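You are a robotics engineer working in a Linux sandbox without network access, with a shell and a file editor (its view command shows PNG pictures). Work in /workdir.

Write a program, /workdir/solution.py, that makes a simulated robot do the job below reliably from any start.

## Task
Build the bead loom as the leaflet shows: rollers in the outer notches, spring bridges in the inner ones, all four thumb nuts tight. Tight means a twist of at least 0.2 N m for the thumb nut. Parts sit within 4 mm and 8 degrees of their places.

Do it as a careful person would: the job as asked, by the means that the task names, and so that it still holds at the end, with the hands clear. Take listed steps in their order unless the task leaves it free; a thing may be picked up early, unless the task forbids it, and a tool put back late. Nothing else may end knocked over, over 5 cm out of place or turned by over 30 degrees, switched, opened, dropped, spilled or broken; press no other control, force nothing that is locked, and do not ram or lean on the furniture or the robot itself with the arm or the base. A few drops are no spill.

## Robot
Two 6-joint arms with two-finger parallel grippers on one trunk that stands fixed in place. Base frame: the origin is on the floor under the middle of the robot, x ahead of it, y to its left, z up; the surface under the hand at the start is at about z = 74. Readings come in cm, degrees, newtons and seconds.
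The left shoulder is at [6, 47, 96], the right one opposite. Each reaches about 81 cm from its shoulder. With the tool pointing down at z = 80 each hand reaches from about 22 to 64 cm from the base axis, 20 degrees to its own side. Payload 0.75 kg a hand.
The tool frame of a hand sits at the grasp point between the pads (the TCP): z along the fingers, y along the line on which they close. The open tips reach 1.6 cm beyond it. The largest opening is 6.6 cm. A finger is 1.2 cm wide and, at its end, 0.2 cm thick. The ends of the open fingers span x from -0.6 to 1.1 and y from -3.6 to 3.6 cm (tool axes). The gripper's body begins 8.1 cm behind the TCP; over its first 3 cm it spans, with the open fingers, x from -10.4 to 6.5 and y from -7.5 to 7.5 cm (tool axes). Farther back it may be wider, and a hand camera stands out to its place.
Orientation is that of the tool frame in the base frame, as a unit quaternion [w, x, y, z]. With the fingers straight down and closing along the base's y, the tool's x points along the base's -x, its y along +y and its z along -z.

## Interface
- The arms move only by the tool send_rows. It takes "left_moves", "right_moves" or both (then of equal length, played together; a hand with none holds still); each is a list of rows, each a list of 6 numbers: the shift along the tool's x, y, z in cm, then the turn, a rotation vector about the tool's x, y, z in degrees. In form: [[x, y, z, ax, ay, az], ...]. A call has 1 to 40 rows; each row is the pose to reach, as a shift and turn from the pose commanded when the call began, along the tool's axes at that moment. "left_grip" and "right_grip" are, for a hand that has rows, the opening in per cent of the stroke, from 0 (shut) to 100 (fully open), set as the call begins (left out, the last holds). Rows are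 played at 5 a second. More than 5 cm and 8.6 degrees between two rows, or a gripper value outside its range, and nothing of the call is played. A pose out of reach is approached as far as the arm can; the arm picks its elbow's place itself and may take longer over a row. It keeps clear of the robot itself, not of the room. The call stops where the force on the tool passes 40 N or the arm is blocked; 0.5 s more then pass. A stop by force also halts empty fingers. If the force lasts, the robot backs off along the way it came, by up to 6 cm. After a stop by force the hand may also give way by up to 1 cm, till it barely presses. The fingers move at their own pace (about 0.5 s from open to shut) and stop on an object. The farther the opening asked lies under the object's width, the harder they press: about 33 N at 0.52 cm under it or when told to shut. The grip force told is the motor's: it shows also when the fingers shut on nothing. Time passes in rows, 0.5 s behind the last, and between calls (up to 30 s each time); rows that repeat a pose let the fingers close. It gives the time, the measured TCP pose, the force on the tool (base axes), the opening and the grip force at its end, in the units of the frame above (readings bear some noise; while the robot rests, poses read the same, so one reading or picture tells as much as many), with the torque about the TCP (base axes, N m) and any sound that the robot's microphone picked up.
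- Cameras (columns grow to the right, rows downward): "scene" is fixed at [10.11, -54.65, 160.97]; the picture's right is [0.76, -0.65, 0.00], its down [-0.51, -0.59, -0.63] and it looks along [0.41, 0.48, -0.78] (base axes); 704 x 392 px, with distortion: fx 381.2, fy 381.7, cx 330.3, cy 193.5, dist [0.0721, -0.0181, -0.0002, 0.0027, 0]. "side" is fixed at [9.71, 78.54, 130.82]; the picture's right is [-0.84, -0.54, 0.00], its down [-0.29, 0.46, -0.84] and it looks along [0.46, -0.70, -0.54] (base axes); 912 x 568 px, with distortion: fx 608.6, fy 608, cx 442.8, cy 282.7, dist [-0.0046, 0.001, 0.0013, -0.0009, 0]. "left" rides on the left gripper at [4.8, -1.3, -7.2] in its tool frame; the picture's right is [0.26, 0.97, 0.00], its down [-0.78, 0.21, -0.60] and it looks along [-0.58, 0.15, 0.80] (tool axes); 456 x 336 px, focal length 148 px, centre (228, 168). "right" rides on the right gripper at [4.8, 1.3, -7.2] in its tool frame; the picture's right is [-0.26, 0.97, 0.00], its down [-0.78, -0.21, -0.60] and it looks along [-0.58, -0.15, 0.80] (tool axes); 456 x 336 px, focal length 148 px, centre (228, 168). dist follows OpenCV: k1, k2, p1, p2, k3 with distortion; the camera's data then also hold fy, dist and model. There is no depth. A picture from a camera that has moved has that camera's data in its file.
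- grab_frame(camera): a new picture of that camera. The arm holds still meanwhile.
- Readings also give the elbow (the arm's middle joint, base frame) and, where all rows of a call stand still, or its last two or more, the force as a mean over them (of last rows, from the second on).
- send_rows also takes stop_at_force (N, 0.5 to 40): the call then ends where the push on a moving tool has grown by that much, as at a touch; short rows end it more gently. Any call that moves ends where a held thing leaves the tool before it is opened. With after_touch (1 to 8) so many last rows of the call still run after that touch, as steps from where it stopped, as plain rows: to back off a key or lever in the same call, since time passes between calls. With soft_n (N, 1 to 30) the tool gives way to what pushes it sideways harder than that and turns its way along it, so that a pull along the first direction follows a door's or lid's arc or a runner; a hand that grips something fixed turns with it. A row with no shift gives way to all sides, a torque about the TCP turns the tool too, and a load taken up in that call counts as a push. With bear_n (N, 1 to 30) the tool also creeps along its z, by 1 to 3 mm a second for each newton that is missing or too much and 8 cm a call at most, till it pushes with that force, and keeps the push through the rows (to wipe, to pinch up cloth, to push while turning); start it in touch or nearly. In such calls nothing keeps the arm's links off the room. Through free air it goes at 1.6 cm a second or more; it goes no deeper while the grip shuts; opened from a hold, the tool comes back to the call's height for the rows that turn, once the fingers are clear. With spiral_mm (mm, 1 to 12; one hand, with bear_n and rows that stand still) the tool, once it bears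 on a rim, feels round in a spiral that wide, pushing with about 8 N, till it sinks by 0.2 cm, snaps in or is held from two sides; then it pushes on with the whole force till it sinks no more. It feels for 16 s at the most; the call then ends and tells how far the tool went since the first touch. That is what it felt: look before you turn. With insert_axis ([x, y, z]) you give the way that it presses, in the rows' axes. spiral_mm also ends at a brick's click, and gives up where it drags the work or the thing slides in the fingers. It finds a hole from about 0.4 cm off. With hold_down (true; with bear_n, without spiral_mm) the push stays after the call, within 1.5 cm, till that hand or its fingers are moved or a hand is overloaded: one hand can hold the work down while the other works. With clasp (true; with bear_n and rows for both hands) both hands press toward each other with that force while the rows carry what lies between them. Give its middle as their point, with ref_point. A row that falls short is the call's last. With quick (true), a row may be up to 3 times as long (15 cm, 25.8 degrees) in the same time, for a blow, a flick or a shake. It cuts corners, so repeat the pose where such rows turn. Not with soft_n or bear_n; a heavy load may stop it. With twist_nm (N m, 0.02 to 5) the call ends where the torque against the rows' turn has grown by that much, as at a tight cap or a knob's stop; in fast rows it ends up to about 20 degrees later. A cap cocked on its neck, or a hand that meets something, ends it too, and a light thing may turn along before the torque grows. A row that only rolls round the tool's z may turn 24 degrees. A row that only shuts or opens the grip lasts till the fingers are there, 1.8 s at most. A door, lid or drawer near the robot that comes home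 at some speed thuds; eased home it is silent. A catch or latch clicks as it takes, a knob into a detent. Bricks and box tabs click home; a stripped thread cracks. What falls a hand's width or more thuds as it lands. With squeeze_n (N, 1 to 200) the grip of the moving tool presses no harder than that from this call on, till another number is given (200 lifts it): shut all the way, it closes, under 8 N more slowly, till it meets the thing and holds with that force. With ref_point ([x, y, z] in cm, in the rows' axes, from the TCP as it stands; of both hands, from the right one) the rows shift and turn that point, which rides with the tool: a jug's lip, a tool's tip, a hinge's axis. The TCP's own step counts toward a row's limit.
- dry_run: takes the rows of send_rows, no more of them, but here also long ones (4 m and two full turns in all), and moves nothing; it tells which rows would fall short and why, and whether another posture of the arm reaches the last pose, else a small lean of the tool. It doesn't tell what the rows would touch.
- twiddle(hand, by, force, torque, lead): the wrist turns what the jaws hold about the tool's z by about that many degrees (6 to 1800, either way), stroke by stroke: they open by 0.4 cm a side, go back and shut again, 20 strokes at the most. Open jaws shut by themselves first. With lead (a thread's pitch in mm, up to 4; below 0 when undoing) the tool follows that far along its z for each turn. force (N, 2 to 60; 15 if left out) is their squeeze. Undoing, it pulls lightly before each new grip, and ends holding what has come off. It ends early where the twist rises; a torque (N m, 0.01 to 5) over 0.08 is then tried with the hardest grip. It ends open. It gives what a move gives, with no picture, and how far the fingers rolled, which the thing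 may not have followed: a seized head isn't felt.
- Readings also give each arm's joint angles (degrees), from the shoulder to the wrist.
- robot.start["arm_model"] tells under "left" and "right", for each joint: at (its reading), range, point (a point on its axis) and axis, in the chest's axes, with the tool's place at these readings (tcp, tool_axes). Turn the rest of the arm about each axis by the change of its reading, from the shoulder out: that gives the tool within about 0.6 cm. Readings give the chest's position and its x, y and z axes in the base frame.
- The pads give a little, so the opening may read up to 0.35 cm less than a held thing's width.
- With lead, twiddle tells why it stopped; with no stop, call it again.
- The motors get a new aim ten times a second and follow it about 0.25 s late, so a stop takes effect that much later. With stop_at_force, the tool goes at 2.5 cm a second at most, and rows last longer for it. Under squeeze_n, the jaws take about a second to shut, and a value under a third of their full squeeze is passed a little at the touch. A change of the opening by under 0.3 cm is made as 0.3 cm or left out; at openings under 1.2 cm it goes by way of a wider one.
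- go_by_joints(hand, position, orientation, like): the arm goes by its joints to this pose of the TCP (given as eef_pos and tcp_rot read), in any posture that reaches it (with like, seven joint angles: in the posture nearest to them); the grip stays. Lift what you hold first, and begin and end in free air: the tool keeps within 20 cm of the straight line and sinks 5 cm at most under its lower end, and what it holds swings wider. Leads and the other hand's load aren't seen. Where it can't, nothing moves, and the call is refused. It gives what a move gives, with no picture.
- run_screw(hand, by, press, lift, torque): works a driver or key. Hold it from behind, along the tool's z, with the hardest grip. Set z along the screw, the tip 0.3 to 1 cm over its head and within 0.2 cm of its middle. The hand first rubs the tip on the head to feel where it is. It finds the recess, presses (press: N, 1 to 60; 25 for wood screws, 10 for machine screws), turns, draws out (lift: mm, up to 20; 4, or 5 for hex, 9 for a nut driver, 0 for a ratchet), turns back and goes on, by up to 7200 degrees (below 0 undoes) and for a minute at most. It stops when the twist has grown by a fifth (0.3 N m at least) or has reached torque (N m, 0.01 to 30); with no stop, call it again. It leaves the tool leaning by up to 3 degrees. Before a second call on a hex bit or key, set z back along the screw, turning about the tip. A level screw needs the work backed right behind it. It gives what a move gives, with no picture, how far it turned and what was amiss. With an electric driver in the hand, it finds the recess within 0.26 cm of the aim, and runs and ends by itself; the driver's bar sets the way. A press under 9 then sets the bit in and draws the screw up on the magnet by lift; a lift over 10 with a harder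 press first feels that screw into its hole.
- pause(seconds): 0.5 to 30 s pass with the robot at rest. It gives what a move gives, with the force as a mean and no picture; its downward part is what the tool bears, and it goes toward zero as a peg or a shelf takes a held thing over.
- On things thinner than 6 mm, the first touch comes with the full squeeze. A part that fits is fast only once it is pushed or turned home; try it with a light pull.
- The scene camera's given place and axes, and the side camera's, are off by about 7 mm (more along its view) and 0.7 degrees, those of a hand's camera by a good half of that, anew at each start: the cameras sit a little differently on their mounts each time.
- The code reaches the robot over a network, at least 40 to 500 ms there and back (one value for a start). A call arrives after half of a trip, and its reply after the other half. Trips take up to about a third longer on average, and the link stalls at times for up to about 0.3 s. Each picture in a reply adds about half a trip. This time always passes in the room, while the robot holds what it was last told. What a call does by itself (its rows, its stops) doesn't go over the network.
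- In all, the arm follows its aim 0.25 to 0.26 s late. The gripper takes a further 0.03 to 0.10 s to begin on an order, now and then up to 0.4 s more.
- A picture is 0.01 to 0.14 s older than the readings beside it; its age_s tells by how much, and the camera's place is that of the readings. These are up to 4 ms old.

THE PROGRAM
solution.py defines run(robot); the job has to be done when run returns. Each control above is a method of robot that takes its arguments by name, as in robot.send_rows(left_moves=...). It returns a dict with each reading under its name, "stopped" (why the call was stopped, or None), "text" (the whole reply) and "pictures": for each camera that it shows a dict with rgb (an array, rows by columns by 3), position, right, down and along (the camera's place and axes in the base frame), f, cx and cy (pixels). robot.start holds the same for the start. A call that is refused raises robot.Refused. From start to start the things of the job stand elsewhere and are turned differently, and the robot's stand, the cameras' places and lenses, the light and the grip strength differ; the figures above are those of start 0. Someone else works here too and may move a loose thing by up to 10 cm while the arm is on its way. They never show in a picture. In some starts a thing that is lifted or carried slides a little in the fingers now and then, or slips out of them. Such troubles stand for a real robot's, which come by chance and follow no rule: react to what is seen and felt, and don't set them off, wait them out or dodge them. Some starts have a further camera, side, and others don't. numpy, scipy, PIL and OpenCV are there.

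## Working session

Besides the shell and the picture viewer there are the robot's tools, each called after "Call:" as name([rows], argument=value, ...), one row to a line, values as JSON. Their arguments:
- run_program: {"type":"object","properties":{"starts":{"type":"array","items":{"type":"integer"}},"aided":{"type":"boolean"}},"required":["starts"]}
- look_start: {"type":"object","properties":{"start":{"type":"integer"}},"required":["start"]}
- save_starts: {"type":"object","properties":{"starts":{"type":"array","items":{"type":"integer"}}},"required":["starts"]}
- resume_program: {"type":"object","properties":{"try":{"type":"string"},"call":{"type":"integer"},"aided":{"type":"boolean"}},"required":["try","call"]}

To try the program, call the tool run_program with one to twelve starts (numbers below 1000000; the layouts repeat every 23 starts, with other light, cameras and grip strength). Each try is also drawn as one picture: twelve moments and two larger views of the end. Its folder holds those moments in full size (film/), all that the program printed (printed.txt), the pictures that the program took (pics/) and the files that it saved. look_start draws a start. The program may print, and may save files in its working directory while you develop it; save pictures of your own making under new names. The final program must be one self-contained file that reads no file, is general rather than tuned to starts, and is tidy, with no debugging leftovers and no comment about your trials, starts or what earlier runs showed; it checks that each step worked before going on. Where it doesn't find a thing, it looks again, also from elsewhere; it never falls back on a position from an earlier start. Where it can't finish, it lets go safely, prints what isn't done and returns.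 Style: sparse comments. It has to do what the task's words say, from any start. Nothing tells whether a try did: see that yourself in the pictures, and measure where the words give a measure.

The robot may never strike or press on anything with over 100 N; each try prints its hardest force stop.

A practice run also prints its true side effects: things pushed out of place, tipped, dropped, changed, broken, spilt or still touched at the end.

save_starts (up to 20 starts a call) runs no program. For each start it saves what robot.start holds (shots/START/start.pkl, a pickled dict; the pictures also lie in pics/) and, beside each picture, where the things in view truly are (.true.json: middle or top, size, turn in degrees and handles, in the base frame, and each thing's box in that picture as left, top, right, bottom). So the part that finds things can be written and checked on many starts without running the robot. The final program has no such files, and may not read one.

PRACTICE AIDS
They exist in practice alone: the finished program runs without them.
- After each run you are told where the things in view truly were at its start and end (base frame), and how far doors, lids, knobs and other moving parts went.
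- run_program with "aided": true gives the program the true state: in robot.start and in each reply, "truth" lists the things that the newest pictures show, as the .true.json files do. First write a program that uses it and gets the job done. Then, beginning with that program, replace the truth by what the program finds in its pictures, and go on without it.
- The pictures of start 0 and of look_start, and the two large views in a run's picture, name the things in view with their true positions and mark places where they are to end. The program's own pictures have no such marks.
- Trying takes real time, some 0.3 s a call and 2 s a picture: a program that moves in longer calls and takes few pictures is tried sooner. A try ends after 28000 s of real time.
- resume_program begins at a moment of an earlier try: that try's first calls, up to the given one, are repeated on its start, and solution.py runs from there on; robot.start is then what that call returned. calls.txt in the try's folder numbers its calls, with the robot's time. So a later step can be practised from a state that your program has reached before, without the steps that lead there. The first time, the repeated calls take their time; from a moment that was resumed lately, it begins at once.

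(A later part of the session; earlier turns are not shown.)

```bash
cd /workdir; cat src/h_motion.py src/i_job.py
```

```text
# ---------------------------------------------------------------- moving the arms

class Arm(Chain):
    """Moves the tool to true poses, leading each joint's command through its friction."""

    FRICTION = np.array([0.14, 0.76, 0.3, 0.1, 0.1, 0.1])

    def __init__(self, link, name):
        super().__init__(link.state, name)
        self.link, self.fix = link, np.zeros(6)
        self.held = self.grasp = self.origin = None
        self.lose_track()

    def read(self, what):
        return self.link.state[f'{self.name}_{what}']

    def reading(self):
        return reading_of(self.link.state, self.name)

    def tool(self):
        T = self.true(self.reading())
        return screw(T, self.fix, T[:3, 3])

    def wanted(self, T):
        return self.aim(screw(T, -self.fix, T[:3, 3]))

    def home(self):
        return pose([32, 40 * self.side, 98], downward(0))

    def within_reach(self, T):
        toward = unit((self.shoulder - T[:3, 3]) * [1, 1, 0])
        for _ in range(80):
            if self.joints(self.wanted(T))[2] >= self.LIMITS[0, 2] - 4:
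                break
            T = shifted(T, 0.25 * toward)
        return T

    def error(self, T, point=TIP):
        return apply(self.tool(), point) - apply(T, point)

    def settle(self, T, across, point=TIP, tries=3, upward=0.25):
        """Goes to a pose, and again till this point of the tool is that near its place."""
        for _ in range(tries):
            self.go(T, pace=1.0, hold=0)
            error = self.error(T, point)
            if np.hypot(*error[:2]) < across and abs(error[2]) < upward:
                break

    def ease(self):
        """Takes the lead out of the command, so that the joints don't creep on."""
        self.lead = np.zeros(6)
        self.link.play({self: [self.reading()] * 2}, hold=0, free=False)

    def rise(self, height, pace=1.5, **options):
        self.go(self.within_reach(shifted(self.tool(), height * Z)), pace=pace, hold=0, **options)

    def grip(self, opening):
        self.stay(1, **self.jaws(opening))

    def jaws(self, opening):
        return {} if opening is None else {self.name + '_grip': float(np.clip(100 * opening / OPEN, 0, 100))}

    def stay(self, rows, **options):
        reply = self.link.call('send_rows', **{self.name + '_moves': [[0.0] * 6] * rows}, **options)
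        if reply['stopped'] or 'bear_n' in options:
            self.lose_track()
        return reply

    def twist(self):
        """The torque against a clockwise roll."""
        return -self.reading()[:3, 2] @ self.read('wrist_torque')

    def roll(self, by, step, sink=0.0, hold=0, **options):
        """Turns the tool about its own axis in rows of this many degrees, sinking along it."""
        n = int(abs(by) / step) + 1
        rows = [[0, 0, float(sink * t), 0, 0, float(by * t)] for t in np.minimum(np.arange(1, n + hold + 1) / n, 1)]
        reply = self.link.call('send_rows', **{self.name + '_moves': rows}, **options)
        self.command = self.joints(self.forward(self.command) @ pose(sink * Z, rot(Z * by)))
        if reply['stopped']:
            self.lose_track()
        return reply

    def line(self, A, B, pace):
        """Poses from A to B, easing in and out, with the wrist rolling the way that it can."""
        first, last = self.joints(A)[5], self.joints(B)[5]
        span = max(np.linalg.norm(B[:3, 3] - A[:3, 3]) / pace, angle(A[:3, 2], B[:3, 2]) / 6, abs(last - first) / 6)
        n = int(span + 1) + 2 * (span > 2)
        speed = np.minimum(np.minimum(np.arange(n), np.arange(n)[::-1]) + 1, 3)
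        poses = [A]
        for t in np.cumsum(speed) / speed.sum():
            T = (1 - t) * A + t * B
            T = pose(T[:3, 3], frame(poses[-1][:3, 1], T[:3, 2]))
            roll = (1 - t) * first + t * last - self.joints(T)[5]
            poses.append(T @ pose(R=rot(Z * roll)))
        return poses[1:]

    def go(self, *targets, pace=3.5, grip=None, **options):
        """Goes through these true poses in straight lines."""
        path = [self.reading()]
        for T in targets:
            path += self.line(path[-1], self.wanted(T), pace)
        self.link.play({self: path}, **self.jaws(grip), **options)

    def commands(self, path):
        """The joint commands that take the arm along these readings."""
        q, out = self.joints(np.array(path)), [self.command]
        for before, want in zip(q, q[1:]):
            self.lead = np.clip(self.lead + (want - before) * self.FRICTION / 0.1, -self.FRICTION, self.FRICTION)
            step = want + self.lead + self.sag - out[-1]
            shift, turn = gap(self.forward(out[-1]), self.forward(out[-1] + step))
            n = int(max(shift / 4.6, turn / 8.0)) + 1
            out += list(out[-1] + np.outer(np.arange(1, n + 1) / n, step))
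        return out

    def arrive(self, origin, command, free):
        """Learns from where the arm has come to rest how its joints stick and, in free air, how they sag."""
        now, before = self.joints(self.reading()), self.joints(origin)
        rest, way = command - self.sag - now, now - before
        moved = (np.abs(self.lead) == self.FRICTION) & ((np.abs(way) > 1) | (way * np.sign(self.lead) > 0.12))
        self.command, self.lead = command, np.where(moved, self.lead, np.clip(rest, -self.FRICTION, self.FRICTION))
        if free:
            gain = 1.0 if self.lost or np.abs(way).max() > 12 else 0.45
            sag = self.sag + gain * (rest - self.lead)
            self.sag, self.lost = np.clip(sag, -3, 3), False
            self.command = command + self.sag - sag

    def lags(self, command, slack):
        shift, turn = gap(self.forward(command - self.sag), self.reading())
        return max(shift, turn / 2.5) > slack

    def lose_track(self):
        """After a call in which the robot chose the command itself."""
        self.command, self.lead, self.sag, self.lost = self.joints(self.reading()), np.zeros(6), np.zeros(6), True


class Link:
    """The robot, with its latest readings."""

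    def __init__(self, robot):
        self.robot, self.state = robot, dict(robot.start)

    def call(self, control, **arguments):
        try:
            reply = getattr(self.robot, control)(**arguments)
        except self.robot.Refused as refusal:
            raise Trouble(f'the robot refused a call: {refusal}') from refusal
        self.state.update(reply)
        return reply

    def play(self, paths, hold=1, free=True, **options):
        """Takes each arm along its path of readings; free says that the tools end touching nothing."""
        courses = {arm: arm.commands(path) for arm, path in paths.items()}
        length = max(map(len, courses.values())) + hold
        for i in range(0, length - 1, 40):
            for arm, course in courses.items():
                origin, *poses = map(arm.forward, (course + course[-1:] * length)[:length][i:i + 41])
                steps = [inv(origin) @ T for T in poses]
                options[arm.name + '_moves'] = [np.r_[T[:3, 3], rotvec(T)].tolist() for T in steps]
            reply = self.call('send_rows', **options)
            slack = 1.3 if 'out of reach' in reply['text'] else 3.0 if free else np.inf
            if reply['stopped'] or any(arm.lags(course[:i + 41][-1], slack) for arm, course in courses.items()):
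                for arm in paths:
                    arm.lose_track()
                if 'stop_at_force' in options:
                    return
                raise Trouble('the hand did not get there: ' + (reply['stopped'] or 'it fell short'))
        for arm, path in paths.items():
            arm.arrive(path[0], courses[arm][-1], free)


# ---------------------------------------------------------------- looking, reaching, taking

# x, y (on the arm's own side), z, heading (outward) and forward tilt of the views that survey the table
SURVEY = [(30, 40, 97, 0, 0), (34, 24, 92, 65, 0), (33, 50, 92, 70, 0), (46, 42, 93, 75, 0), (53, 42, 94, 0, 20),
          (44, 36, 92, -10, 8), (50, 28, 93, -90, 0), (44, 15, 92, -90, 10), (36, 8, 92, -25, 10), (33, 20, 90, -10, 0)]
SAFE = TABLE + STUD_TOP + 1.8


class Worker:
    """The two arms with what they know of the table."""

    def __init__(self, robot):
        self.link, self.segment = Link(robot), Segmenter(WEIGHTS)
        self.arms = [Arm(self.link, name) for name in ('left', 'right')]
        self.scene, self.failures, self.random = None, [], np.random.default_rng(0)

    def other(self, arm):
        return self.arms[arm is self.arms[0]]

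    def nearest_arm(self, point):
        return min(self.arms, key=lambda a: a.stretch(point))

    def picture(self, arm):
        picture = self.link.call('grab_frame', camera=arm.name)['pictures'][arm.name]
        if arm.mount is None:
            arm.mount = given_mount(picture, arm.reading())
        return View(picture, arm, arm.reading(), arm.read('opening'), self.segment(picture['rgb']))

    def viewpoint(self, arm, x, y, z, yaw, lean):
        """A survey pose; while parts are missing, each time a somewhat different one."""
        T = pose([x, arm.side * y, z + 3 * bool(self.scene and y < 30)], downward(arm.side * yaw) @ rot(Y * -lean))
        for _ in range(20 if self.scene and any(map(self.scene.lacks, COUNTS)) else 0):
            other = screw(T, self.random.uniform(-1, 1, 6) * [5, 6, 1.5, 6, 6, 30], T[:3, 3])
            if arm.strain(other) < 12 and self.scene.room(apply(other, hand_points(OPEN)[0])).min() > 6:
                return other
        return T

    def survey(self):
        views = self.scene.views if self.scene else []
        views.clear()
        for arm in self.arms:
            self.park(arm)
        for arm in self.arms:
            own, arm.fix = [], np.zeros(6)
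            for row in SURVEY:
                arm.go(self.viewpoint(arm, *row), grip=OPEN)
                own.append(self.picture(arm))
            arm.go(arm.home())
            if not self.scene:
                arm.mount = find_mount(own, arm.mount)
            views += own
        self.scene = Scene(views, self.scene)

    def look(self, arm, trust=0.12, need_base=True):
        if arm.held:
            self.check_grip(arm)
        view = self.picture(arm)
        if arm.held:
            refit_held(arm.held, view, trust)
        if self.scene.update(view):
            arm.fix = offset(arm.true(view.reading), view.tool)
        elif need_base:
            raise Trouble('the base is not where it was')
        return view

    def check_grip(self, arm):
        if arm.read('opening') < 0.35:
            part, arm.held = arm.held, None
            self.scene.parts.remove(part)
            raise Trouble(f'the {part.kind} has slipped out')

    def move(self, arm, *targets, **options):
        try:
            arm.go(*targets, **options)
        finally:
            if arm.held:
                self.check_grip(arm)

    def travel(self, arm, T, grip=None):
        """Takes the hand to a pose: straight where the way is clear, else over the top of everything."""
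        P, need = hand_points(max(grip or 0, arm.read('opening')))
        if arm.held:
            P = np.vstack([P, apply(arm.held.T, arm.held.shape.edges[::4, :3])])
            need = np.r_[need, np.full(len(P) - len(need), 0.3)]
        A = arm.tool()

        def raised(B):
            return arm.within_reach(shifted(B, Z * max(SAFE - apply(B, P)[:, 2].min(), 0)))

        def spare(stops):
            poses = [B for a, b in zip(stops, stops[1:]) for B in arm.line(a, b, 2)]
            return (self.scene.room(np.vstack([apply(B, P) for B in poses])).reshape(len(poses), -1) - need).min()

        if spare([A, T]) > (0.6 if gap(A, T)[0] < 8 else 4):
            stops = [T]
        else:
            stops = [raised(A), raised(T)]
            back = raised(pose(0.5 * (A + T)[:3, 3] * [0, 1, 1] + [38, 0, 2], downward(-20 * arm.side)))
            if spare(stops) < min(0, spare([stops[0], back, stops[1]]) - 1):
                stops.insert(1, back)
            stops.append(T)
        stops = [b for a, b in zip([A] + stops, stops) if b is stops[-1] or max(gap(a, b)) > 0.3]
        if grip is not None and len(stops) > 1:
            self.move(arm, stops.pop(0), hold=0)
        if gap(A, T)[0] > 12:
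            arm.fix = np.zeros(6)
        self.move(arm, *stops, grip=grip, pace=2.5 if arm.held else 3.5)

    def park(self, arm):
        if not self.scene:
            arm.go(arm.home(), grip=OPEN)
        elif gap(arm.tool(), arm.home())[0] > 3:
            self.travel(arm, arm.home(), None if arm.held else OPEN)

    def overlook(self, arm, T, roll):
        """Looks at the place of a grasp from just over it, with the wrist rolled this far towards its middle."""
        P, need = hand_points(OPEN)
        T = T @ pose(R=rot(Z * np.copysign(roll, -arm.joints(T)[5])))
        spot = arm.within_reach(shifted(T, 3 * Z - 4 * T[:3, 2]))
        while (self.scene.room(apply(spot, P)) - need).min() < 0.6 and spot[2, 3] < SAFE + 4:
            spot = arm.within_reach(shifted(spot, Z))
        self.travel(arm, spot, OPEN)
        return self.look(arm)

    def inspect(self, arm, part, T):
        views = [self.overlook(arm, T, roll) for roll in (70, 0)]
        if part not in self.scene.parts:
            raise Trouble(f'the {part.kind} is no longer where it was')
        self.scene.parts.remove(part)
        body, (_, fill, edges) = self.scene.locate(part.kind, part.centre(), views, part.T)
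        if not borne_out(fill - 0.2, edges):
            raise Trouble(f'the {part.kind} does not look as it should')
        part.T = body.T
        self.scene.parts.append(part)

    def descend(self, arm, T, opening, height):
        """Lowers the open fingers to a grasp from this high over it."""
        self.travel(arm, arm.within_reach(shifted(T, (height + 1) * Z)), opening)
        arm.settle(shifted(T, height * Z), 0.15)
        self.move(arm, T, pace=0.8)
        if abs(arm.error(T)[2]) > 0.12 or np.linalg.norm(arm.error(T)) > 0.22:
            self.move(arm, T, free=abs(arm.error(T)[2]) < 0.3)
        if arm.error(T)[2] > 0.5:
            raise Trouble('the fingers do not get down')

    def close_on(self, arm, part, g):
        for again in (True, False):
            missed = inv(part.pose() @ g.T) @ arm.tool()
            arm.grip(0)
            if -0.45 < arm.read('opening') - g.width < 0.18:
                break
            wide = arm.read('opening') > g.width
            arm.grip(g.opening)
            if not (wide and again):
                raise Trouble(f'the fingers did not close on the {part.kind}')
            arm.rise(0.25)
        part.T = inv(shifted(g.hold, g.hold[:3, :3] @ (missed[:3, 3] * [1, 0, 1])))
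        part.on, arm.held, arm.grasp = arm, part, g

    def take(self, arm, part, g):
        T = part.T @ g.T
        self.failures.append(T)
        arm.origin = part.T
        self.descend(arm, T, g.opening, min(part.centre()[2] + part.shape.middle[2] - apply(T, TIP)[2] + 0.7, 3))
        rails = self.scene.astride(part)
        self.close_on(arm, part, g)
        if rails and self.comes_along(arm, rails):
            self.move(arm, T, pace=0.3, free=False)
            self.release(arm)
            raise Trouble(f'the {part.kind} is jammed between the rails')
        arm.rise(3)
        self.check_grip(arm)
        self.failures.pop()

    def comes_along(self, arm, body):
        """Lifts the hand a little, and tells whether this body stays put in the hand's picture."""
        before = self.picture(arm)
        arm.rise(1.2, pace=0.4, free=False)
        after = self.picture(arm)
        P = apply(body.T, grid(np.arange(-3, 3, 0.1), np.arange(-3.5, 3.5, 0.1), [0.3])[:, :, 0])
        u, w = before.project(P)[0], after.project(P)[0]
        free = before.clear * after.clear * (1 - cv2.dilate(after.mask(arm.held), np.ones((7, 7))))
        weight, was = sample(free, u) * sample(free, w), sample(before.rgb, u)
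        along, stayed = ((weight * ((sample(after.rgb, v) - was) ** 2).sum(2)).sum() for v in (u, w))
        return along < stayed

    def prise(self, arm, nut, rails):
        """Rolls a jammed nut towards its edge, with one finger on its rim and the other behind the end of a rail."""
        ways, x = [], apply(inv(rails.T), nut.centre())[0]
        for side, flip in itertools.product(SIGNS, SIGNS):
            way = rails.T[:3, :3] @ [np.copysign(2, -x) - x, 1.3 * side, 0]
            end, span = np.r_[nut.centre()[:2], rails.T[2, 3]] + way, np.linalg.norm(way) + 1.25
            poses = [pose(end + back * unit(way) + up * Z, rot(bank * np.cross(Z, unit(way))) @ frame(flip * way, -Z))
                     @ pose(-TIP - flip * (span / 2 + back) * Y)
                     for bank, back, up in [(7, 0.6, 0.1)] + [(bank, 0, -0.5) for bank in (9, 13, 17, 20)]]
            ways.append((arm.strain(poses[0]) + crowding(self.scene, poses[0], span + 1.2, nut, nut.T), span, poses))
        cost, span, poses = min(ways, key=lambda w: w[0])
        self.failures.clear()
        if cost < np.inf:
            self.descend(arm, poses[0], span + 1.2, 2.5)
            arm.grip(span - 0.9)
            for T in poses[1:]:
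                if arm.read('opening') > span - 0.6:
                    arm.go(T, pace=0.4, free=False)
            arm.grip(span + 0.6)
            arm.rise(4)

    def shove(self, arm, part):
        """Pushes a part to where it is easier to take, and tells whether it did."""
        _, able, opening, poses, T = best_shove(self.scene, [arm], part)
        if able:
            self.failures.clear()
            self.descend(arm, poses[0], opening, 2.5)
            self.move(arm, *poses[1:], pace=0.3, free=False)
            self.move(arm, poses[-3], hold=0)
            part.T = self.scene.resting(part.kind, T[:3, :3], apply(T, part.shape.middle))
            arm.rise(5)
        return bool(able)

    def release(self, arm, play=0.8):
        part, arm.held = arm.held, None
        part.T, part.on = part.pose(), None
        arm.grip(arm.read('opening') + play)
        return part

    def set_down(self, arm, T):
        part = arm.held
        self.travel(arm, arm.within_reach(shifted(T @ inv(part.T), 2.5 * Z)))
        self.look(arm, 0.06, need_base=False)
        A = T @ inv(part.T)
        self.move(arm, shifted(A, 0.5 * Z), pace=1)
        self.move(arm, shifted(A, -0.2 * Z), pace=0.3, free=False)
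        self.release(arm, 1.0)
        part.T = self.scene.resting(part.kind, T[:3, :3], part.centre())
        arm.rise(4)

    def hand_over(self, giver, place):
        part, taker, g = giver.held, self.other(giver), place.grasp
        self.park(taker)
        self.travel(giver, place.T @ inv(part.T))
        self.move(giver, place.T @ inv(part.T))
        seen = Body(part.kind, part.pose())
        self.travel(taker, seen.T @ g.T @ pose(-12 * Z), OPEN)
        for back, spread, reaches in ((6, 0.8, [16, 12, 9, 6, 4, 3, 2]), (3.5, 0.3, [7, 5, 3, 2])):
            self.move(taker, seen.T @ g.T @ pose(-back * Z), pace=1.5)
            view = self.picture(taker)
            view.tool = taker.tool()
            adjust([view], [seen], {seen: (seen.T, [spread] * 3 + [4 * spread] * 3, np.eye(3))}, reaches, play=0)
            found, length = view.support(seen, [])
            if found < 0.3 * length:
                raise Trouble(f'the other hand does not see the {part.kind}')
        self.move(taker, seen.T @ g.T, pace=0.8, grip=g.opening + 0.6)
        taker.settle(seen.T @ g.T, 0.2, tries=2)
        self.check_grip(giver)
        self.close_on(taker, seen, g)
        part.on, part.T, taker.held, giver.held = taker, seen.T, part, None
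        taker.origin = giver.origin
        giver.grip(giver.read('opening') + 1.4)
        giver.go(giver.tool() @ pose(-7 * Z), pace=1.2)
        self.park(giver)
        self.look(taker, 0)
```

```bash
cd /workdir; cat src/j_build.py src/k_seat.py
```

```text
# ---------------------------------------------------------------- the job

STUDS = np.array([(s * STUD_X, t * STUD_Y, 0) for s in SIGNS for t in SIGNS])
BAR_Z = POCKET + SEAT_Z
NUT_Z = BAR_Z + 1.1
# The heights over its seat at which a part may catch on its way down, each with the turn that takes it past.
HURDLES = {'cheek': [(STUD_TOP - POCKET, 0), (PLATE - POCKET, 0)], 'roller': [(1.45, 0), (0.5, 0)],
           'bridge': [(SEAT_Z - NOTCH_Z, 10)], 'bar': [(STUD_TOP - BAR_Z, 0), (1.6, 6), (0.67, -3)],
           'nut': [(STUD_TOP - NUT_Z, 0)]}
# The turns, in its own axes, with which a part may lie caught over its seat.
ASKEW = {'cheek': [5 * Y, 10 * Z, 22 * Z, 40 * Z, 70 * Z], 'roller': [5 * Y, 5 * Z], 'bridge': [5 * Y, 8 * X],
         'bar': [5 * Y, 10 * Z, 22 * Z, 40 * Z, 70 * Z], 'nut': []}
THREAD, PITCH = 0.63, 0.1
NUT_GRIP, NUT_OPENING, STROKE = 8.42, 3.5, 324
# heading and length of a shift, and a turn
WIGGLE = [(0, 0, 3), (0, 0, -3), (90, 0.2, 2), (0, 0.25, -2), (270, 0.2, 2), (180, 0.25, -2), (90, 0.1, 0)]


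class Seat:
    """A part's place on the base."""

    def __init__(self, kind, x, y, z):
        self.kind, self.hurdles, self.rest = kind, HURDLES[kind], THREAD * (kind == 'nut')
        self.part, self.threaded, self.tight = None, False, False
        self.T = pose((x, y, z), rot(Z * 90 * (y == 0)))


def all_seats():
    return ([Seat('cheek', x, y, POCKET) for x, y, _ in STUDS]
            + [Seat('roller', s * (STUD_X + NOTCH_X), 0, POCKET + NOTCH_Z + 0.39) for s in SIGNS]
            + [Seat('bridge', s * (STUD_X - NOTCH_X), 0, POCKET + NOTCH_Z) for s in SIGNS]
            + [Seat('bar', x, y, BAR_Z) for x, y, _ in STUDS]
            + [Seat('nut', x, y, NUT_Z) for x, y, _ in STUDS])


def on_table(states, P):
    """Points of the base, for each of its states (x, y, yaw)."""
    x, y, yaw = (states[..., i, None] for i in range(3))
    flat = x + 1j * y + np.exp(1j * np.radians(yaw)) * (P[:, 0] + 1j * P[:, 1])
    return np.stack([flat.real, flat.imag, TABLE + P[:, 2] + 0 * x], -1)


class Job(Worker):
    def __init__(self, robot):
        super().__init__(robot)
        self.seats, self.detours, self.base_moves = all_seats(), 0, 0

    # ---- bringing the base within reach

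    def base_state(self):
        return np.r_[self.scene.base.T[:2, 3], rotvec(self.scene.base.T)[2]]

    def base_stretch(self, states):
        P = on_table(states, STUDS + 12 * Z)
        return np.min([arm.stretch(P) for arm in self.arms], 0).max(-1)

    def base_is_placed(self):
        now = self.base_state()
        lenient = bool(self.scene.seated()) or self.base_moves > 2
        return (self.base_stretch(now) < 57.3 + 1.7 * lenient and abs(abs(now[2]) - 90) < 25 + 15 * lenient
                and now[0] > self.scene.front + 4)

    def base_route(self):
        """States of the base that lead to where each arm reaches one end, brushing as little as can be."""
        scene, now = self.scene, self.base_state()
        G = grid(*AREA, TABLE + np.array([0.6, 1.6])).reshape(-1, 3)
        taken = (scene.room(G, scene.base) < 0.1).reshape(len(AREA[0]), -1, 2).any(2)
        field = CELL * (ndimage.distance_transform_edt(~taken) - ndimage.distance_transform_edt(taken))
        rim = scene.base.shape.edges[scene.base.shape.edges[:, 2] == 0][::3]

        def clash(states):
            cells = (on_table(states, rim)[..., :2] - G[0, :2]) / CELL
            room = ndimage.map_coordinates(field, np.moveaxis(cells, -1, 0), order=1, mode='nearest').min(-1)
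            return 2 * np.maximum(1.5 - room, 0) ** 2 + np.maximum(scene.front + 8 - states[..., 0], 0) ** 2

        def path(vias, goal, n):
            t = np.linspace(0, 1, n)[:, None]
            return (1 - t) ** 2 * now + 2 * t * (1 - t) * vias[..., None, :] + t ** 2 * goal

        routes = []
        for yaw in (-270, -90, 90, 270):
            if abs(yaw - now[2]) < 110:
                goals = grid(np.arange(26, 46.0), np.arange(-14, 15.0), yaw + np.arange(-10, 11, 5)).reshape(-1, 3)
                costs = (2 * clash(goals) + np.maximum(self.base_stretch(goals) - 54, 0) ** 2
                         + np.linalg.norm((goals - now) * [0.1, 0.1, 0.01], axis=1) + 0.05 * np.abs(goals[:, 2] - yaw))
                goal = goals[costs.argmin()]
                bends = grid(*[np.arange(-12, 13, 2)] * 2, np.linspace(-0.5, 0.5, 5) * (goal - now)[2]).reshape(-1, 3)
                vias = (now + goal) / 2 + bends
                clashes = clash(path(vias, goal, 16))
                costs = clashes.max(1) + clashes.mean(1) + np.linalg.norm(bends * [0.1, 0.1, 0.01], axis=1)
                n = int(np.linalg.norm((goal - now) * [1.5, 1.5, 0.4]) + np.abs(bends[costs.argmin(), :2]).sum()) + 4
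                routes.append((costs.min() + 0.03 * abs(yaw - now[2]), path(vias[costs.argmin()], goal, n)))
        return min(routes, key=lambda r: r[0])[1]

    def handles(self, arm, route):
        """Ways for an arm to hold a stud along a route: how far it gets, cost, which stud, the tool's poses."""
        base, start, out = self.scene.base, self.scene.base.T, []
        P, need = hand_points(3.2)
        for k, stud in enumerate(STUDS):
            tops = [b.T[2, 3] + (0.9 if b.kind == 'nut' else b.shape.high[2] + 0.4) for b in self.scene.seated()
                    if np.hypot(*(b.T[:3, 3] - stud)[:2]) < 1]
            points = on_table(route, (stud + max(tops + [3.8]) * Z)[None])[:, 0]
            radial = bearing(points[len(route) // 2] - arm.shoulder)
            for swing, lean in itertools.product((-30, 0, 30), (10, 25, 40, 50)):
                R = downward(radial + swing) @ rot(Y * -lean)
                poses = np.array([pose(p - R @ (TIP - 0.01 * lean * Z), R) for p in points])
                strain, reached = arm.strain(poses), 0
                for i in list(range(0, len(route) - 1, 4)) + [len(route) - 1]:
                    base.T = pose([*route[i, :2], TABLE], rot(Z * route[i, 2]))
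                    if np.isinf(strain[i]) or (self.scene.room(apply(poses[i], P)) - need).min() < 0.1:
                        break
                    reached = i
                base.T = start
                if reached:
                    out.append((reached, strain[:reached + 1].max() + 0.1 * abs(lean - 25) + 0.05 * abs(swing), k, poses))
        return out

    def move_base(self):
        """Slides the base with a stud in each hand, or in one where only one arm reaches it."""
        route, self.base_moves = self.base_route(), self.base_moves + 1
        choices = [self.handles(arm, route) for arm in self.arms]
        best = (np.inf, {})
        for pair in itertools.product(*choices):
            (a_end, a_cost, a_stud, A), (b_end, b_cost, b_stud, B) = pair
            cost = a_cost + b_cost - 0.5 * np.linalg.norm(STUDS[a_stud] - STUDS[b_stud])
            ends = range(min(a_end, b_end), 0, -4) if a_stud != b_stud else ()
            if ends and cost - 100 * ends[0] / len(route) < best[0]:
                clear = [hand_gap(A[i], 3.2, B[i], 3.2) > 1 for i in range(0, ends[0] + 4, 4) if i < len(route)]
                end = ends[0] if all(clear) else 4 * (clear.index(False) - 1)
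                if end > 0 and cost - 100 * end / len(route) < best[0]:
                    best = (cost - 100 * end / len(route), dict(zip(self.arms, (A[:end + 1], B[:end + 1]))))
        if not best[1]:
            singles = [(cost - end, arm, poses[:min(end, 10) + 1]) for arm, options in zip(self.arms, choices)
                       for end, cost, _, poses in options]
            if not singles:
                raise Trouble('no hand gets at the base')
            best = (0, dict([min(singles, key=lambda o: o[0])[1:]]))
        holds, planned = best[1], self.scene.base.T
        for arm, poses in holds.items():
            self.travel(arm, arm.within_reach(shifted(poses[0], 7 * Z - 3 * poses[0][:3, 2])), OPEN)
            self.look(arm)
            shift = apply(self.scene.base.T @ inv(planned), apply(poses[0], TIP)) - apply(poses[0], TIP)
            self.move(arm, arm.within_reach(shifted(poses[0], shift + 6 * Z)), hold=0, grip=3.6)
            self.move(arm, shifted(poses[0], shift), pace=1.5)
            arm.grip(0)
            if arm.read('opening') < 0.25:
                raise Trouble('the fingers did not close on the stud')
        paths = {arm: [arm.reading()] + [arm.wanted(shifted(T, arm.error(poses[0]))) for T in poses[1:]]
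                 for arm, poses in holds.items()}
        self.link.play(paths, free=False)
        for arm in holds:
            arm.grip(arm.read('opening') + 1.6)
        for arm in list(holds)[::-1]:
            arm.rise(7)
            arm.go(arm.home(), grip=OPEN)
        self.survey()

    # ---- choosing what to do next

    def open_seats(self, kind):
        return [seat for seat in self.seats if seat.kind == kind and not seat.part]

    def owner(self, seat):
        return self.nearest_arm(apply(self.scene.base.T, seat.T[:3, 3]))

    def seat_places(self, arm, kind):
        return [Place(self.scene.base.T @ seat.T @ S, 35 * (self.owner(seat) is not arm), seat)
                for seat in self.open_seats(kind) for S in symmetries(kind)]

    def spare_places(self, arm, part):
        """Spots where a part can be put so as to be taken better, by an arm that has a seat left for it."""
        kind, scene = part.kind, self.scene
        takers = {self.owner(seat) for seat in self.open_seats(kind)} or {arm}
        spots = scene.free_spots(part.shape.high[0] + 0.3, part)
        if not len(spots):
            return []
        costs = (np.maximum(np.min([a.stretch(spots + 4 * Z) for a in takers], 0) - 52, 0) ** 2
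                 + np.maximum(arm.stretch(spots + 4 * Z) - 52, 0) ** 2 + 2 * np.maximum(scene.front + 14 - spots[:, 0], 0)
                 + 0.05 * np.linalg.norm(spots - part.centre(), axis=1) + np.maximum(6 - scene.clutter(spots + 9 * Z) / 2, 0)
                 + 3 * (spots[:, 2] == TABLE) + 40 * (spots[:, 2] > TABLE + MAT) + 10 * self.detours
                 + self.random.uniform(0, 3 * self.detours, len(spots)))
        chosen = []
        for _ in range(5):
            chosen.append((spots[costs.argmin()], costs.min()))
            costs[np.linalg.norm(spots - chosen[-1][0], axis=1) < 7] += 1000
        places = []
        for rest in STAGES[kind]:
            turns = symmetries(kind)[::6 if kind == 'nut' else 1][:1 if rest is UPRIGHT and kind != 'bar' else 4]
            poses = [scene.resting(kind, rot(Z * yaw) @ rest, spot) for spot, _ in chosen for yaw in range(0, 360, 30)]
            ahead = np.min([onward(a, kind, poses, places if rest is ON_SIDE else self.seat_places(a, kind))
                            for a in takers], 0)
            ahead = np.minimum(ahead, 150) if rest is UPRIGHT else ahead + 15
            places += [Place(T @ S, 45 + chosen[i // 12][1] + ahead[i]) for i, T in enumerate(poses) for S in turns
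                       if ahead[i] < np.inf]
        return places

    def plan(self, arm, part, enough=50):
        best = best_plan(self.scene, arm, part, self.seat_places(arm, part.kind), self.failures)
        if best[0] > enough and takings(arm, part, [])[0]:
            places = [place for place in self.spare_places(arm, part) if place.cost < best[0]]
            best = min(best, best_plan(self.scene, arm, part, places, self.failures), key=lambda o: o[0])
        if best[0] > max(enough, HANDOVER):
            best = best_handover(self.scene, arm, self.other(arm), part, self.failures, best)
        return best

    def fit_part(self, kind):
        """Takes the handiest loose part of this kind to a seat, or a step nearer to one."""
        parts = [b for b in self.scene.loose() if b.kind == kind]
        if not parts:
            raise Trouble(f'no loose {kind} is in sight')
        for enough in (np.inf, 50):
            (cost, g, place), arm, part = min(((self.plan(a, b, enough), a, b) for a in self.arms for b in parts),
                                              key=lambda o: o[0][0])
            if cost <= 50:
                break
        if g:
            poses = [part.T @ g.T]
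        else:
            (_, arm, _, poses, _), part = min(((best_shove(self.scene, self.arms, b), b) for b in parts),
                                              key=lambda o: o[0][0])
        if not arm:
            raise Trouble(f'there is no way to take a {kind}')
        self.park(self.other(arm))
        self.inspect(arm, part, poses[0])
        _, g, place = self.plan(arm, part)
        misses = sum(np.linalg.norm(apply(T, TIP) - part.centre()) < part.shape.radius + 1 for T in self.failures)
        if (not g or misses) and self.scene.astride(part):
            self.prise(arm, part, self.scene.astride(part))
            return
        if (not g or misses > 1) and self.shove(arm, part):
            return
        if not g:
            raise Trouble(f'there is no way to take the {kind}')
        self.take(arm, part, g)
        self.look(arm, 0)
        self.deliver(arm)

    def deliver(self, arm):
        _, _, place = self.plan(arm, arm.held, 70)
        if not place:
            raise Trouble(f'there is nowhere to put the {arm.held.kind}')
        if place.seat:
            self.insert(arm, place.seat, inv(self.scene.base.T) @ place.T)
            self.detours = 0
        elif place.grasp:
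            self.hand_over(arm, place)
            self.deliver(self.other(arm))
        else:
            self.set_down(arm, place.T)
            self.detours += 1

    # ---- seating a part

    def misfit(self, part, local):
        """Shift and turn of a part from a place on the base, in the base's axes."""
        return offset(local, inv(self.scene.base.T) @ part.pose(), part.shape.middle)

    def insert(self, arm, seat, local):
        """Lowers the held part into its seat, hurdle by hurdle; where it catches, it backs up and tries anew."""
        part, kind = arm.held, seat.kind
        hurdles, rest, planned = seat.hurdles, seat.rest, part.T
        sx, sy, _ = np.sign(seat.T[:3, 3])
        foot, tries = apply(inv(local), seat.T[:3, 3]), collections.Counter()

        def at(height, turn=0, shift=0 * Z):
            motion = np.r_[shift + height * Z, turn * (-sx * sy * Z if sy else Y)]
            return self.scene.base.T @ screw(local, motion, seat.T[:3, 3]) @ inv(part.T)

        def height():
            return self.misfit(part, local)[2] + 0.7 * part.shape.high[0] * max(abs(part.pose()[2, 0]) - 0.04, 0)

        def look(trust=0.12):
            self.look(arm, trust)
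            slide, swing = gap(inv(planned), inv(part.T))
            if swing > 25 or slide > 0.8 and crowding(self.scene, at(0), arm.read('opening'), part, at(0) @ part.T) > 99:
                raise Trouble(f'the {kind} has shifted in the fingers')

        def hover(over, turn, shift, across=0.07):
            look()
            arm.settle(at(over, turn, shift), across, apply(part.T, foot), 4)

        def push(level, turn, shift):
            for depth in (0.5, 0.85):
                self.move(arm, at(max(level - depth, 0.15 - 0.6 * depth), turn, shift), pace=0.25, free=False)
                if height() < level - 0.3:
                    return True
            return False

        def wiggle(goal, turn):
            self.move(arm, *[at(goal, turn + t, r * heading(a)) for a, r, t in WIGGLE], at(goal, turn), free=False)

        def slip_in(level, bank, attempt):
            # Banked, the lower edges of a bridge's tabs slide across till they catch on the notches' far walls.
            side = (-1) ** attempt
            course = [(-0.45, bank, -0.35), (-0.6, bank, 0.75), (-0.9, 0, 0.5), (-0.9, 0, -0.1)]
            self.move(arm, at(level + 0.55, side * bank, -0.35 * side * X), pace=0.5)
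            hover(level + 0.4, side * bank, -0.35 * side * X, 0.12)
            self.move(arm, *[at(level + z, side * t, side * x * X) for z, t, x in course], pace=0.12, free=False)
            look()

        def seek():
            arm.stay(2, bear_n=6, spiral_mm=4, insert_axis=(-arm.tool()[2, :3]).tolist())

        def press_home(spare):
            for depth in (0.35, 0.8, 1.25):
                self.move(arm, at(rest - depth), pace=0.25, free=False)
                if height() > rest - depth + 0.17:
                    break
            look()
            error = self.misfit(part, local)
            return error[2] < rest + spare and (np.hypot(*error[3:5]) < 4 or kind in ('roller', 'nut'))

        def sit_down():
            # A bar tends to rest just over its seat, where the stud's thread ends.
            if press_home(0.12 if kind == 'bar' else 0.25):
                return True
            if kind == 'bar' and height() < 0.7:
                seek()
            else:
                wiggle(rest - 0.15, 0)
            return press_home(0.27)

        def pass_hurdle(level, turn, attempt):
            entry = level == hurdles[0][0]
            shift = 0.12 * heading(130 * attempt) if attempt > 1 else 0.08 * sy * Y * attempt * (turn != 0)
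            if entry or attempt:
                self.move(arm, at(level + 0.45, turn, shift), pace=0.5)
                hover(level + 0.35, turn, shift)
            else:
                self.move(arm, at(level + 0.3, turn, shift), pace=1.0, free=False, hold=0)
            if push(level, turn, shift):
                return
            if not (entry and sy):
                wiggle(max(level - 0.55, -0.15), turn)
                look()
            if sy and turn <= 0 and -0.27 < height() - level < 0.35:
                seek()
            if np.hypot(*arm.read('wrist_force')[:2]) > 17:
                raise Trouble(f'the {kind} binds')
            look()

        self.travel(arm, arm.within_reach(at(hurdles[0][0] + 1.6)))
        look()
        while True:
            level, turn = next((h for h in hurdles if height() > h[0] - 0.27), (0, 0))
            if tries[level] > 3:
                raise Trouble(f'the {kind} does not go into its seat')
            if level:
                (slip_in if turn and not sy else pass_hurdle)(level, turn, tries[level])
            elif sit_down():
                break
            else:
                self.move(arm, shifted(arm.tool(), 0.6 * Z), pace=0.5)
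                look(0.04)
            tries[level] += 1
        self.release(arm)
        part.on, part.T, seat.part = self.scene.base, shifted(local, rest * Z), part
        hold = arm.tool()
        arm.rise(3)
        self.check_seat(seat, [self.overlook(arm, hold, roll) for roll in (0, 80)])

    def seen_pose(self, part, views):
        """Where the views show a seated part, as it should lie or caught higher, and the share of it that is there."""
        others, middle = [b for b in self.scene.bodies() if b is not part], apply(part.T, part.shape.middle)
        guesses = [(lift, 0 * Z) for lift in (0, 0.45, 0.85, 1.35)]
        guesses += [(0.5, s * turn) for s in SIGNS for turn in ASKEW[part.kind]]
        results = []
        for lift, turn in guesses:
            body = Body(part.kind, screw(part.T, np.r_[lift * Z, part.T[:3, :3] @ turn], middle), part.on)
            play = 6 if turn[2] else 3
            prior = (body.T, [0.12, 0.12, 0.08 + 0.1 * lift, play / 2, play / 2, play], np.eye(3))
            adjust(views, [body], {body: prior}, [play, 3, 2], others, play=0)
            found, length = np.sum([v.support(body, others) for v in views], 0)
            there, visible = np.sum([v.fill(body, others) for v in views], 0)
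            share = (there + 0.3 * 0.05) / (visible + 0.05)
            results.append((found + (0.3 * share - 0.65 - 0.12 * (lift > 0)) * length, body.T, share))
        return max(results, key=lambda r: r[0])[1:]

    def check_seat(self, seat, views, least=0.12):
        """Counts a part as loose again unless it sits in its seat."""
        part = seat.part
        T, share = self.seen_pose(part, views)
        if share < least:
            seat.part = None
            self.scene.parts.remove(part)
        elif offset(part.T, T, part.shape.middle)[2] > 0.3 and not seat.threaded:
            seat.part, part.on, part.T = None, None, self.scene.base.T @ T
```

```bash
cd /workdir; cat src/l_nut.py src/m_run.py
```

```text
    # ---- tightening a nut

    def tighten(self, seat):
        """Runs a nut down stroke by stroke, then twists it home in small steps."""
        nut, stud = seat.part, seat.T[:3, 3] * [1, 1, 0]
        arm = self.owner(seat)

        def over(height, pad=0.08):
            tips = max(nut.T[2, 3] + 0.75, NUT_GRIP) + height
            T = pose(apply(self.scene.base.T, stud + (tips + TIP[2]) * Z), downward(0))
            return T @ pose(R=rot(Z * (-STROKE / 2 - arm.joints(arm.wanted(T))[5]))) @ pose(-pad * X)

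        def sunk(by):
            nut.T = shifted(nut.T, max(-by, NUT_Z - nut.T[2, 3]) * Z)

        def let_go():
            arm.grip(NUT_OPENING)
            arm.rise(0.7)
            arm.roll(-STROKE / 2 - arm.joints(arm.reading())[5], 24)

        def regrip(pad):
            for lower in (0, 0.12, 0.24):
                self.look(arm, need_base=False)
                arm.settle(over(-lower, pad), 0.12, TIP[2] * Z, 4, 0.16)
                arm.ease()
                arm.grip(0)
                if 2.1 < arm.read('opening') < 2.8:
                    return
                sunk(0.2)
                let_go()
            raise Trouble('the fingers did not close on the nut')

        def twist_home():
            regrip(0.2)
            twists = [0]
            while len(twists) < 16 and max(twists) < 0.34:
                arm.roll(3, 3, hold=3)
                twists.append(arm.twist() - friction)
            let_go()
            return max(twists)

        self.park(self.other(arm))
        self.travel(arm, arm.within_reach(over(2.5)), NUT_OPENING + 0.4)
        self.look(arm)
        arm.settle(over(1.2), 0.12, TIP[2] * Z)
        idle, peaks, seat.threaded = [], [0], True
        for _ in range(11):
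            regrip(0.08)
            stopped = arm.roll(STROKE, 14, PITCH * STROKE / 360, twist_nm=0.15)['stopped']
            if not stopped and arm.read('opening') > 2.1:
                idle.append(arm.twist())
                sunk(PITCH * STROKE / 360)
            let_go()
            if stopped or len(idle) > 8:
                friction = max(np.median(idle), 0) if idle else 0.05
                peaks = [twist_home()]
                if peaks[0] > 0.14 or not stopped:
                    break
        while 0.14 < max(peaks) < (0.3 if len(peaks) < 3 else 0.24) and len(peaks) < 5:
            peaks.append(twist_home())
        sunk(THREAD)
        T, share = self.seen_pose(nut, [self.overlook(arm, over(-1.5), roll) for roll in (0, 90)])
        down = share > 0.12 and T[2, 3] < NUT_Z + 0.35
        seat.threaded, seat.tight = down or max(peaks) > 0.14, down and max(peaks) > 0.21
        if not seat.tight:
            raise Trouble('the nut is not tight on its bar')

    # ---- the whole job

    def next_seat(self):
        return next((s for s in self.seats if not s.part or s.kind == 'nut' and not s.tight), None)

    def uncovered(self, seat):
        """Whether no part of a later step lies on this seat's part."""
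        later = {'cheek': ('roller', 'bridge', 'bar'), 'roller': ('bar',), 'bridge': ('bar',), 'bar': ('nut',), 'nut': ()}
        return not any(s.part and s.kind in later[seat.kind] and np.hypot(*(s.T - seat.T)[:2, 3]) < 6 for s in self.seats)

    def review(self):
        """Surveys the table anew, checks the parts that could still be taken out, and seeks lost ones on their seats."""
        self.survey()
        scene, kind = self.scene, self.next_seat().kind
        for seat in self.seats:
            views = nearest_views(scene.views, apply(scene.base.T, seat.T[:3, 3]), 3)
            if seat.part and self.uncovered(seat) and not seat.tight:
                self.check_seat(seat, views)
            elif seat in self.open_seats(kind) and scene.lacks(kind):
                seat.part = Body(kind, shifted(seat.T, seat.rest * Z), scene.base)
                scene.parts.append(seat.part)
                self.check_seat(seat, views, 0.5)

    def free_hand(self, arm, blindly):
        """Puts down what a hand holds, and lifts the hand clear."""
        part = arm.held
        if part and blindly:
            arm.rise(TABLE - part.centre()[2], pace=0.5, free=False, stop_at_force=12)
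            self.release(arm)
        elif part:
            arm.rise(np.clip(SAFE + 3 - part.centre()[2], 0, 10))
            self.check_grip(arm)
            places = self.spare_places(arm, part)
            if arm.origin[2, 2] > 0.99 and arm.origin[2, 3] < TABLE + 1:
                places.append(Place(arm.origin, 80))
            place = best_plan(self.scene, arm, part, places, [])[2]
            self.set_down(arm, place.T if place else arm.origin)
        elif arm.read('opening') < OPEN - 0.5:
            arm.grip(max(arm.read('opening') + 0.8, 2.5))
        if arm.tool()[2, 3] < SAFE + 1:
            arm.rise(SAFE + 2 - arm.tool()[2, 3])

    def free_hands(self):
        for arm in sorted(self.arms, key=lambda a: bool(a.held)):
            for blindly in (False, False, True, True):
                try:
                    self.free_hand(arm, blindly)
                    self.park(arm)
                    break
                except Trouble as trouble:
                    print('Again:', trouble)

    def step(self, seat):
        if not self.base_is_placed() and self.base_moves < 7:
            self.move_base()
        elif seat.part:
            self.tighten(seat)
        else:
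            self.fit_part(seat.kind)

    def build(self):
        """Works through the seats in the leaflet's order; after a setback it frees the hands and looks again."""
        setbacks, lost = collections.Counter(), True
        for _ in range(130):
            seat, progress = self.next_seat(), sum(bool(s.part) + s.tight for s in self.seats)
            if not seat or setbacks[progress] > 8:
                break
            try:
                if lost:
                    self.review()
                    lost = False
                else:
                    self.step(seat)
            except (Trouble, ValueError) as trouble:
                print('Again:', trouble)
                setbacks[progress] += 1
                lost = True
                self.free_hands()

    def report(self):
        missing = collections.Counter(s.kind for s in self.seats if not s.part)
        left = [f'{n} {kind}(s) not in place' for kind, n in missing.items()]
        loose = sum(s.kind == 'nut' and not s.tight for s in self.seats)
        left += [f'{loose} nut(s) not tight'] * (loose > 0)
        return 'Not done: ' + ', '.join(left) if left else 'The loom is built and all four nuts are tight.'


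def run(robot):
    job = Job(robot)
    try:
        job.build()
    finally:
        job.free_hands()
        print(job.report())
```

```bash
cd /workdir; cat exp/dev.py; cat runs/035_start146/printed.txt | head -40
```

```text
# ======== development logging
import pickle, sys, time, traceback
np.set_printoptions(precision=2,suppress=True,linewidth=250)
LOG=[];DEV={'n':0,'truth':[],'tr':[],'tw':[]};OUT=open('dev.txt','w')
NAMES={'loom base':'base','loom cheek':'cheek','warp roller':'roller','spring bridge':'bridge','clamp bar':'bar','thumb nut':'nut'}
CAP=4000
class Cap(Exception): pass
def say(*a): print('[%d %.0fs]'%(DEV['n'],DEV['job'].link.state['clock']),*a,file=OUT,flush=True)
def snap(job,view):
    if job.scene is None: return None
    return [(b.kind,b.pose(view).copy(),'held' if isinstance(b.on,Chain) else 'seat' if b.on else '') for b in job.scene.bodies()]
def true_seat(job,part):
    T=DEV['truth'];b=[t for t in T if t['name']=='loom base'];c=[t for t in T if NAMES.get(t['name'])==part.kind]
    if not b or not c: return None
    B=pose([*b[0]['centre'][:2],TABLE],rot(Z*b[0]['yaw']));B=B@pose(R=rot(Z*(180*(B[:3,0]@job.scene.base.T[:3,0]<0))));want=apply(inv(job.scene.base.T),part.centre())
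    t=min(c,key=lambda t:np.linalg.norm(apply(inv(B),t['centre'])-want));return apply(inv(B),t['centre'])-want,(t['yaw']-b[0]['yaw']+45)%90-45,t['tilt']
def _wrap(cls,name):
    def deco(f):
        old=getattr(cls,name);setattr(cls,name,lambda s,*a,**k:f(old,s,*a,**k))
    return deco
@_wrap(Link,'call')
def _(old,s,control,**k):
    if s.state['clock']>CAP: raise Cap
    r=old(s,control,**k);DEV['n']+=1;DEV['last']=r
    if control=='grab_frame': DEV['truth']=r.get('truth') or []
    extra=' / '.join(l for l in r['text'].split('\n') if 'reach' in l or not l.startswith(('left','right','chest','clock')))
    if control!='grab_frame' and (r['stopped'] or control!='send_rows' or extra and not(extra.startswith('stops so') and '/' not in extra)): say('  >',control,{a:b for a,b in k.items() if 'moves' not in a and 'axis' not in a},'|',extra)
    return r
@_wrap(Worker,'__init__')
def _(old,s,robot): DEV['job']=s;old(s,robot)
@_wrap(Worker,'picture')
def _(old,s,arm):
    v=old(s,arm);r=DEV['last'];p=dict(r['pictures'][arm.name]);data=cv2.imencode('.png',p['rgb'])[1].tobytes();fn='pics%d.bin'%(len(LOG)//110)
    with open(fn,'ab') as f: p['rgb']=(fn,f.tell(),len(data));f.write(data)
    v.entry=dict(n=DEV['n'],cam=arm.name,pic=p,truth=pickle.dumps(r.get('truth')),state={k:x for k,x in s.link.state.items() if k not in('pictures','truth','text')});LOG.append(v.entry);return v
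def keep(job,v): v.entry.update(tool=v.tool.copy(),mount=v.arm.mount,slack=v.arm.slack.copy(),bodies=snap(job,v))
@_wrap(Worker,'survey')
def _(old,s,*a):
    old(s,*a)
    for v in s.scene.views:
        if 'tool' not in v.entry: keep(s,v);v.entry['survey']=1
    say('survey',len(s.scene.parts),'base',s.base_state(),'stretch %.1f'%s.base_stretch(s.base_state()),'front',s.scene.front,[t['centre'][:2]+[t['yaw']] for t in DEV['truth'] if 'base' in t['name']],*[a.slack[:6].round(1) for a in s.arms])
@_wrap(Worker,'look')
def _(old,s,arm,*a,**k):
    v=old(s,arm,*a,**k);keep(s,v);DEV['view']=v;return v
@_wrap(Scene,'update')
def _(old,s,v):
    T=s.base.T;ok=old(s,v);f,l=v.support(s.base,s.bodies())
    if not ok or gap(T,s.base.T)[0]>.5 or f<.5*l-10: say('   base',ok,np.round(gap(T,s.base.T),2),'support',round(f),round(l))
    if not ok: keep(DEV['job'],v)
    return ok
@_wrap(Worker,'inspect')
def _(old,s,arm,part,*a):
    T=part.T;DEV.pop('view',0)
    try: return old(s,arm,part,*a)
    finally:
        if 'view' in DEV: keep(s,DEV['view']);say('inspect',part.kind,part.centre(),'up',part.T[2,:3],'moved',np.round(gap(T,part.T),2),'fix',arm.fix)
_refit=refit_held
def refit_held(part,view,trust):
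    T=part.T;_refit(part,view,trust);f=view.support(part,[]);a,b=view.fill(part,[])
    if part.T is not T or f[0]<.5*f[1]: say('  held',offset(T,part.T,part.shape.middle),'support',np.round(f,0),'fill %.2f'%(a/(b+1e-6)),'open',view.opening)
@_wrap(Worker,'take')
def _(old,s,arm,part,g):
    say('take',arm.name,part.kind,'tilt %.0f'%tilt(part.T@g.T),'cost',g.cost,'w',g.width,'q',arm.joints(part.T@g.T).round());old(s,arm,part,g)
@_wrap(Worker,'set_down')
def _(old,s,arm,T): say('set_down',T[:3,3],T[2,:3],'tilt %.0f'%tilt(T@inv(arm.held.T)));old(s,arm,T)
@_wrap(Job,'misfit')
def _(old,s,part,local):
    e=old(s,part,local);arm=part.on
    if isinstance(arm,Chain) and DEV.get('mf')!=DEV['n']: DEV['mf']=DEV['n'];say('    misfit',e,'F',arm.read('wrist_force'))
    return e
@_wrap(Job,'check_seat')
def _(old,s,seat,v,*a):
    part=seat.part;t=true_seat(s,part);old(s,seat,v,*a)
    if a and part in s.scene.parts: say('ADOPTED',seat.kind,seat.T[:2,3],t)
    if not a and (len(v)==2 or not seat.part): say('SEATED' if seat.part else 'UNSEATED',seat.kind,seat.T[:2,3],'truth',t)
@_wrap(Job,'seen_pose')
def _(old,s,part,views):
    T,sh=old(s,part,views);o=offset(part.T,T,part.shape.middle)
    if len(views)==2 or .05<sh<.5 or o[2]>.25 and sh>.1: say('   seen',part.kind,o,'%.2f'%sh,np.round(views[0].support(part,s.scene.bodies())) if views else '')
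    return T,sh
@_wrap(Job,'free_hands')
def _(old,s):
    e=sys.exc_info()[1]
    if e: say('TROUBLE',e if isinstance(e,Trouble) else traceback.format_exc());DEV['tr'].append(str(e)[:40])
    old(s)
@_wrap(Arm,'arrive')
def _(old,s,origin,command,free):
    old(s,origin,command,free);d,a=gap(s.forward(command),s.reading())
    if d>2.5 or a>5 and free: say('   LAG',s.name,round(d,1),round(a,1),'cmd',command.round(),'now',s.joints(s.reading()).round(),'sag',s.sag.round(1))
@_wrap(Arm,'twist')
def _(old,s): t=old(s);DEV['tw'].append(round(float(t),2));return t
@_wrap(Job,'tighten')
def _(old,s,seat):
    DEV['tw']=[];b=s.base_state()
    try: old(s,seat)
    finally: say('NUT',seat.T[:2,3],seat.tight,DEV['tw'],'base moved',s.base_state()-b,'truth',true_seat(s,seat.part))
@_wrap(Worker,'hand_over')
def _(old,s,arm,place):
    o=s.other(arm);say('HANDOVER',place.T[:3,3],'q',arm.joints(place.T@inv(arm.held.T)).round(),o.joints(place.T@place.grasp.T).round(),'gap %.1f'%hand_gap(inv(arm.held.T),arm.grasp.opening,place.grasp.T,place.grasp.opening));old(s,arm,place)
@_wrap(Worker,'close_on')
def _(old,s,arm,part,g):
    try: old(s,arm,part,g)
    finally:
        if abs(arm.read('opening')-g.width+.1)>.12: say('  closed at',arm.read('opening'),'for',g.width)
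@_wrap(Worker,'shove')
def _(old,s,arm,part):
    def mv(a,*t,**k): Worker.move(s,a,*t,**k);say('    push err',a.error(t[-1]),'F',a.read('wrist_force'))
    T=part.T;s.move=mv
    try: r=old(s,arm,part)
    finally: del s.move
    say('SHOVE',r,part.kind,offset(T,part.T,part.shape.middle));return r
CHECK={}
def checkpoint(J):
    S=J.scene;B=S.bodies()
    CHECK[DEV['n']]=dict(bodies=[(b.kind,b.T,b.on is S.base) for b in B],seats=[(B.index(s.part) if s.part in B else None,s.tight) for s in J.seats],front=S.front,corner=S.corner,leaflet=S.leaflet.T,
        field=zlib.compress(np.clip(S.field*4,-120,120).round().astype(np.int8).tobytes()),shape=S.field.shape,arms=[{k:getattr(a,k) for k in('slack','mount','sag','fix','command','lead','lost')} for a in J.arms])
    CHECK[DEV['n']]=pickle.dumps((CHECK[DEV['n']],{k:v for k,v in J.link.state.items() if k in('arm_model','chest position')}));say('checkpoint')
for _n in('fit_part','tighten','move_base'):
    if hasattr(Job,_n):
        @_wrap(Job,_n)
        def _(old,s,*a):
            if not any(x.held for x in s.arms): checkpoint(s)
            return old(s,*a)
def restore(J):
    c,_=pickle.loads(base64.b85decode(RESUME[1]));DEV['n']=RESUME[0];S=J.scene=Scene.__new__(Scene);B=[Body(k,T) for k,T,_ in c['bodies']];S.base,S.mats,S.parts,S.views=B[0],B[1:3],B[3:],[]
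    for b,(_,_,on) in zip(B,c['bodies']): b.on=S.base if on else None
    for s,(i,t) in zip(J.seats,c['seats']): s.part,s.tight=i and B[i],t
    S.leaflet=Body('leaflet',c['leaflet']);S.front,S.corner,S.field=c['front'],c['corner'],np.frombuffer(zlib.decompress(c['field']),np.int8).reshape(c['shape'])/4
    for a,d in zip(J.arms,c['arms']): vars(a).update(d)
@_wrap(Job,'__init__')
def _(old,s,robot):
    if 'RESUME' in globals():
        for k,v in pickle.loads(base64.b85decode(RESUME[1]))[1].items(): robot.start.setdefault(k,v)
    old(s,robot)
    if 'RESUME' in globals():
        restore(s);s.review=lambda:vars(s).pop('review')
_run=run
def run(robot):
    try: _run(robot)
    except Cap: print('CAP')
    except Exception: traceback.print_exc(file=OUT);print(traceback.format_exc()[-300:])
Again: the hand did not get there: stopped in row 5 (left hand): the held thing left the tool; the commanded pose is now the measured one
Again: the cheek has slipped out
Again: the hand did not get there: stopped in row 5 (left hand): the held thing left the tool; the commanded pose is now the measured one
Again: the cheek has slipped out
Again: the hand did not get there: it fell short
Again: the hand did not get there: it fell short
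Again: the hand did not get there: it fell short
Again: the hand did not get there: it fell short
Again: the hand did not get there: it fell short
Again: the hand did not get there: it fell short
Again: the hand did not get there: it fell short
Again: the hand did not get there: it fell short
Again: the hand did not get there: it fell short
Again: the hand did not get there: it fell short
Again: the hand did not get there: it fell short
Not done: 1 cheek(s) not in place, 2 roller(s) not in place, 2 bridge(s) not in place, 4 bar(s) not in place, 4 nut(s) not in place, 4 nut(s) not tight
seated -ccc------------ cpu 375 ['236616']
```

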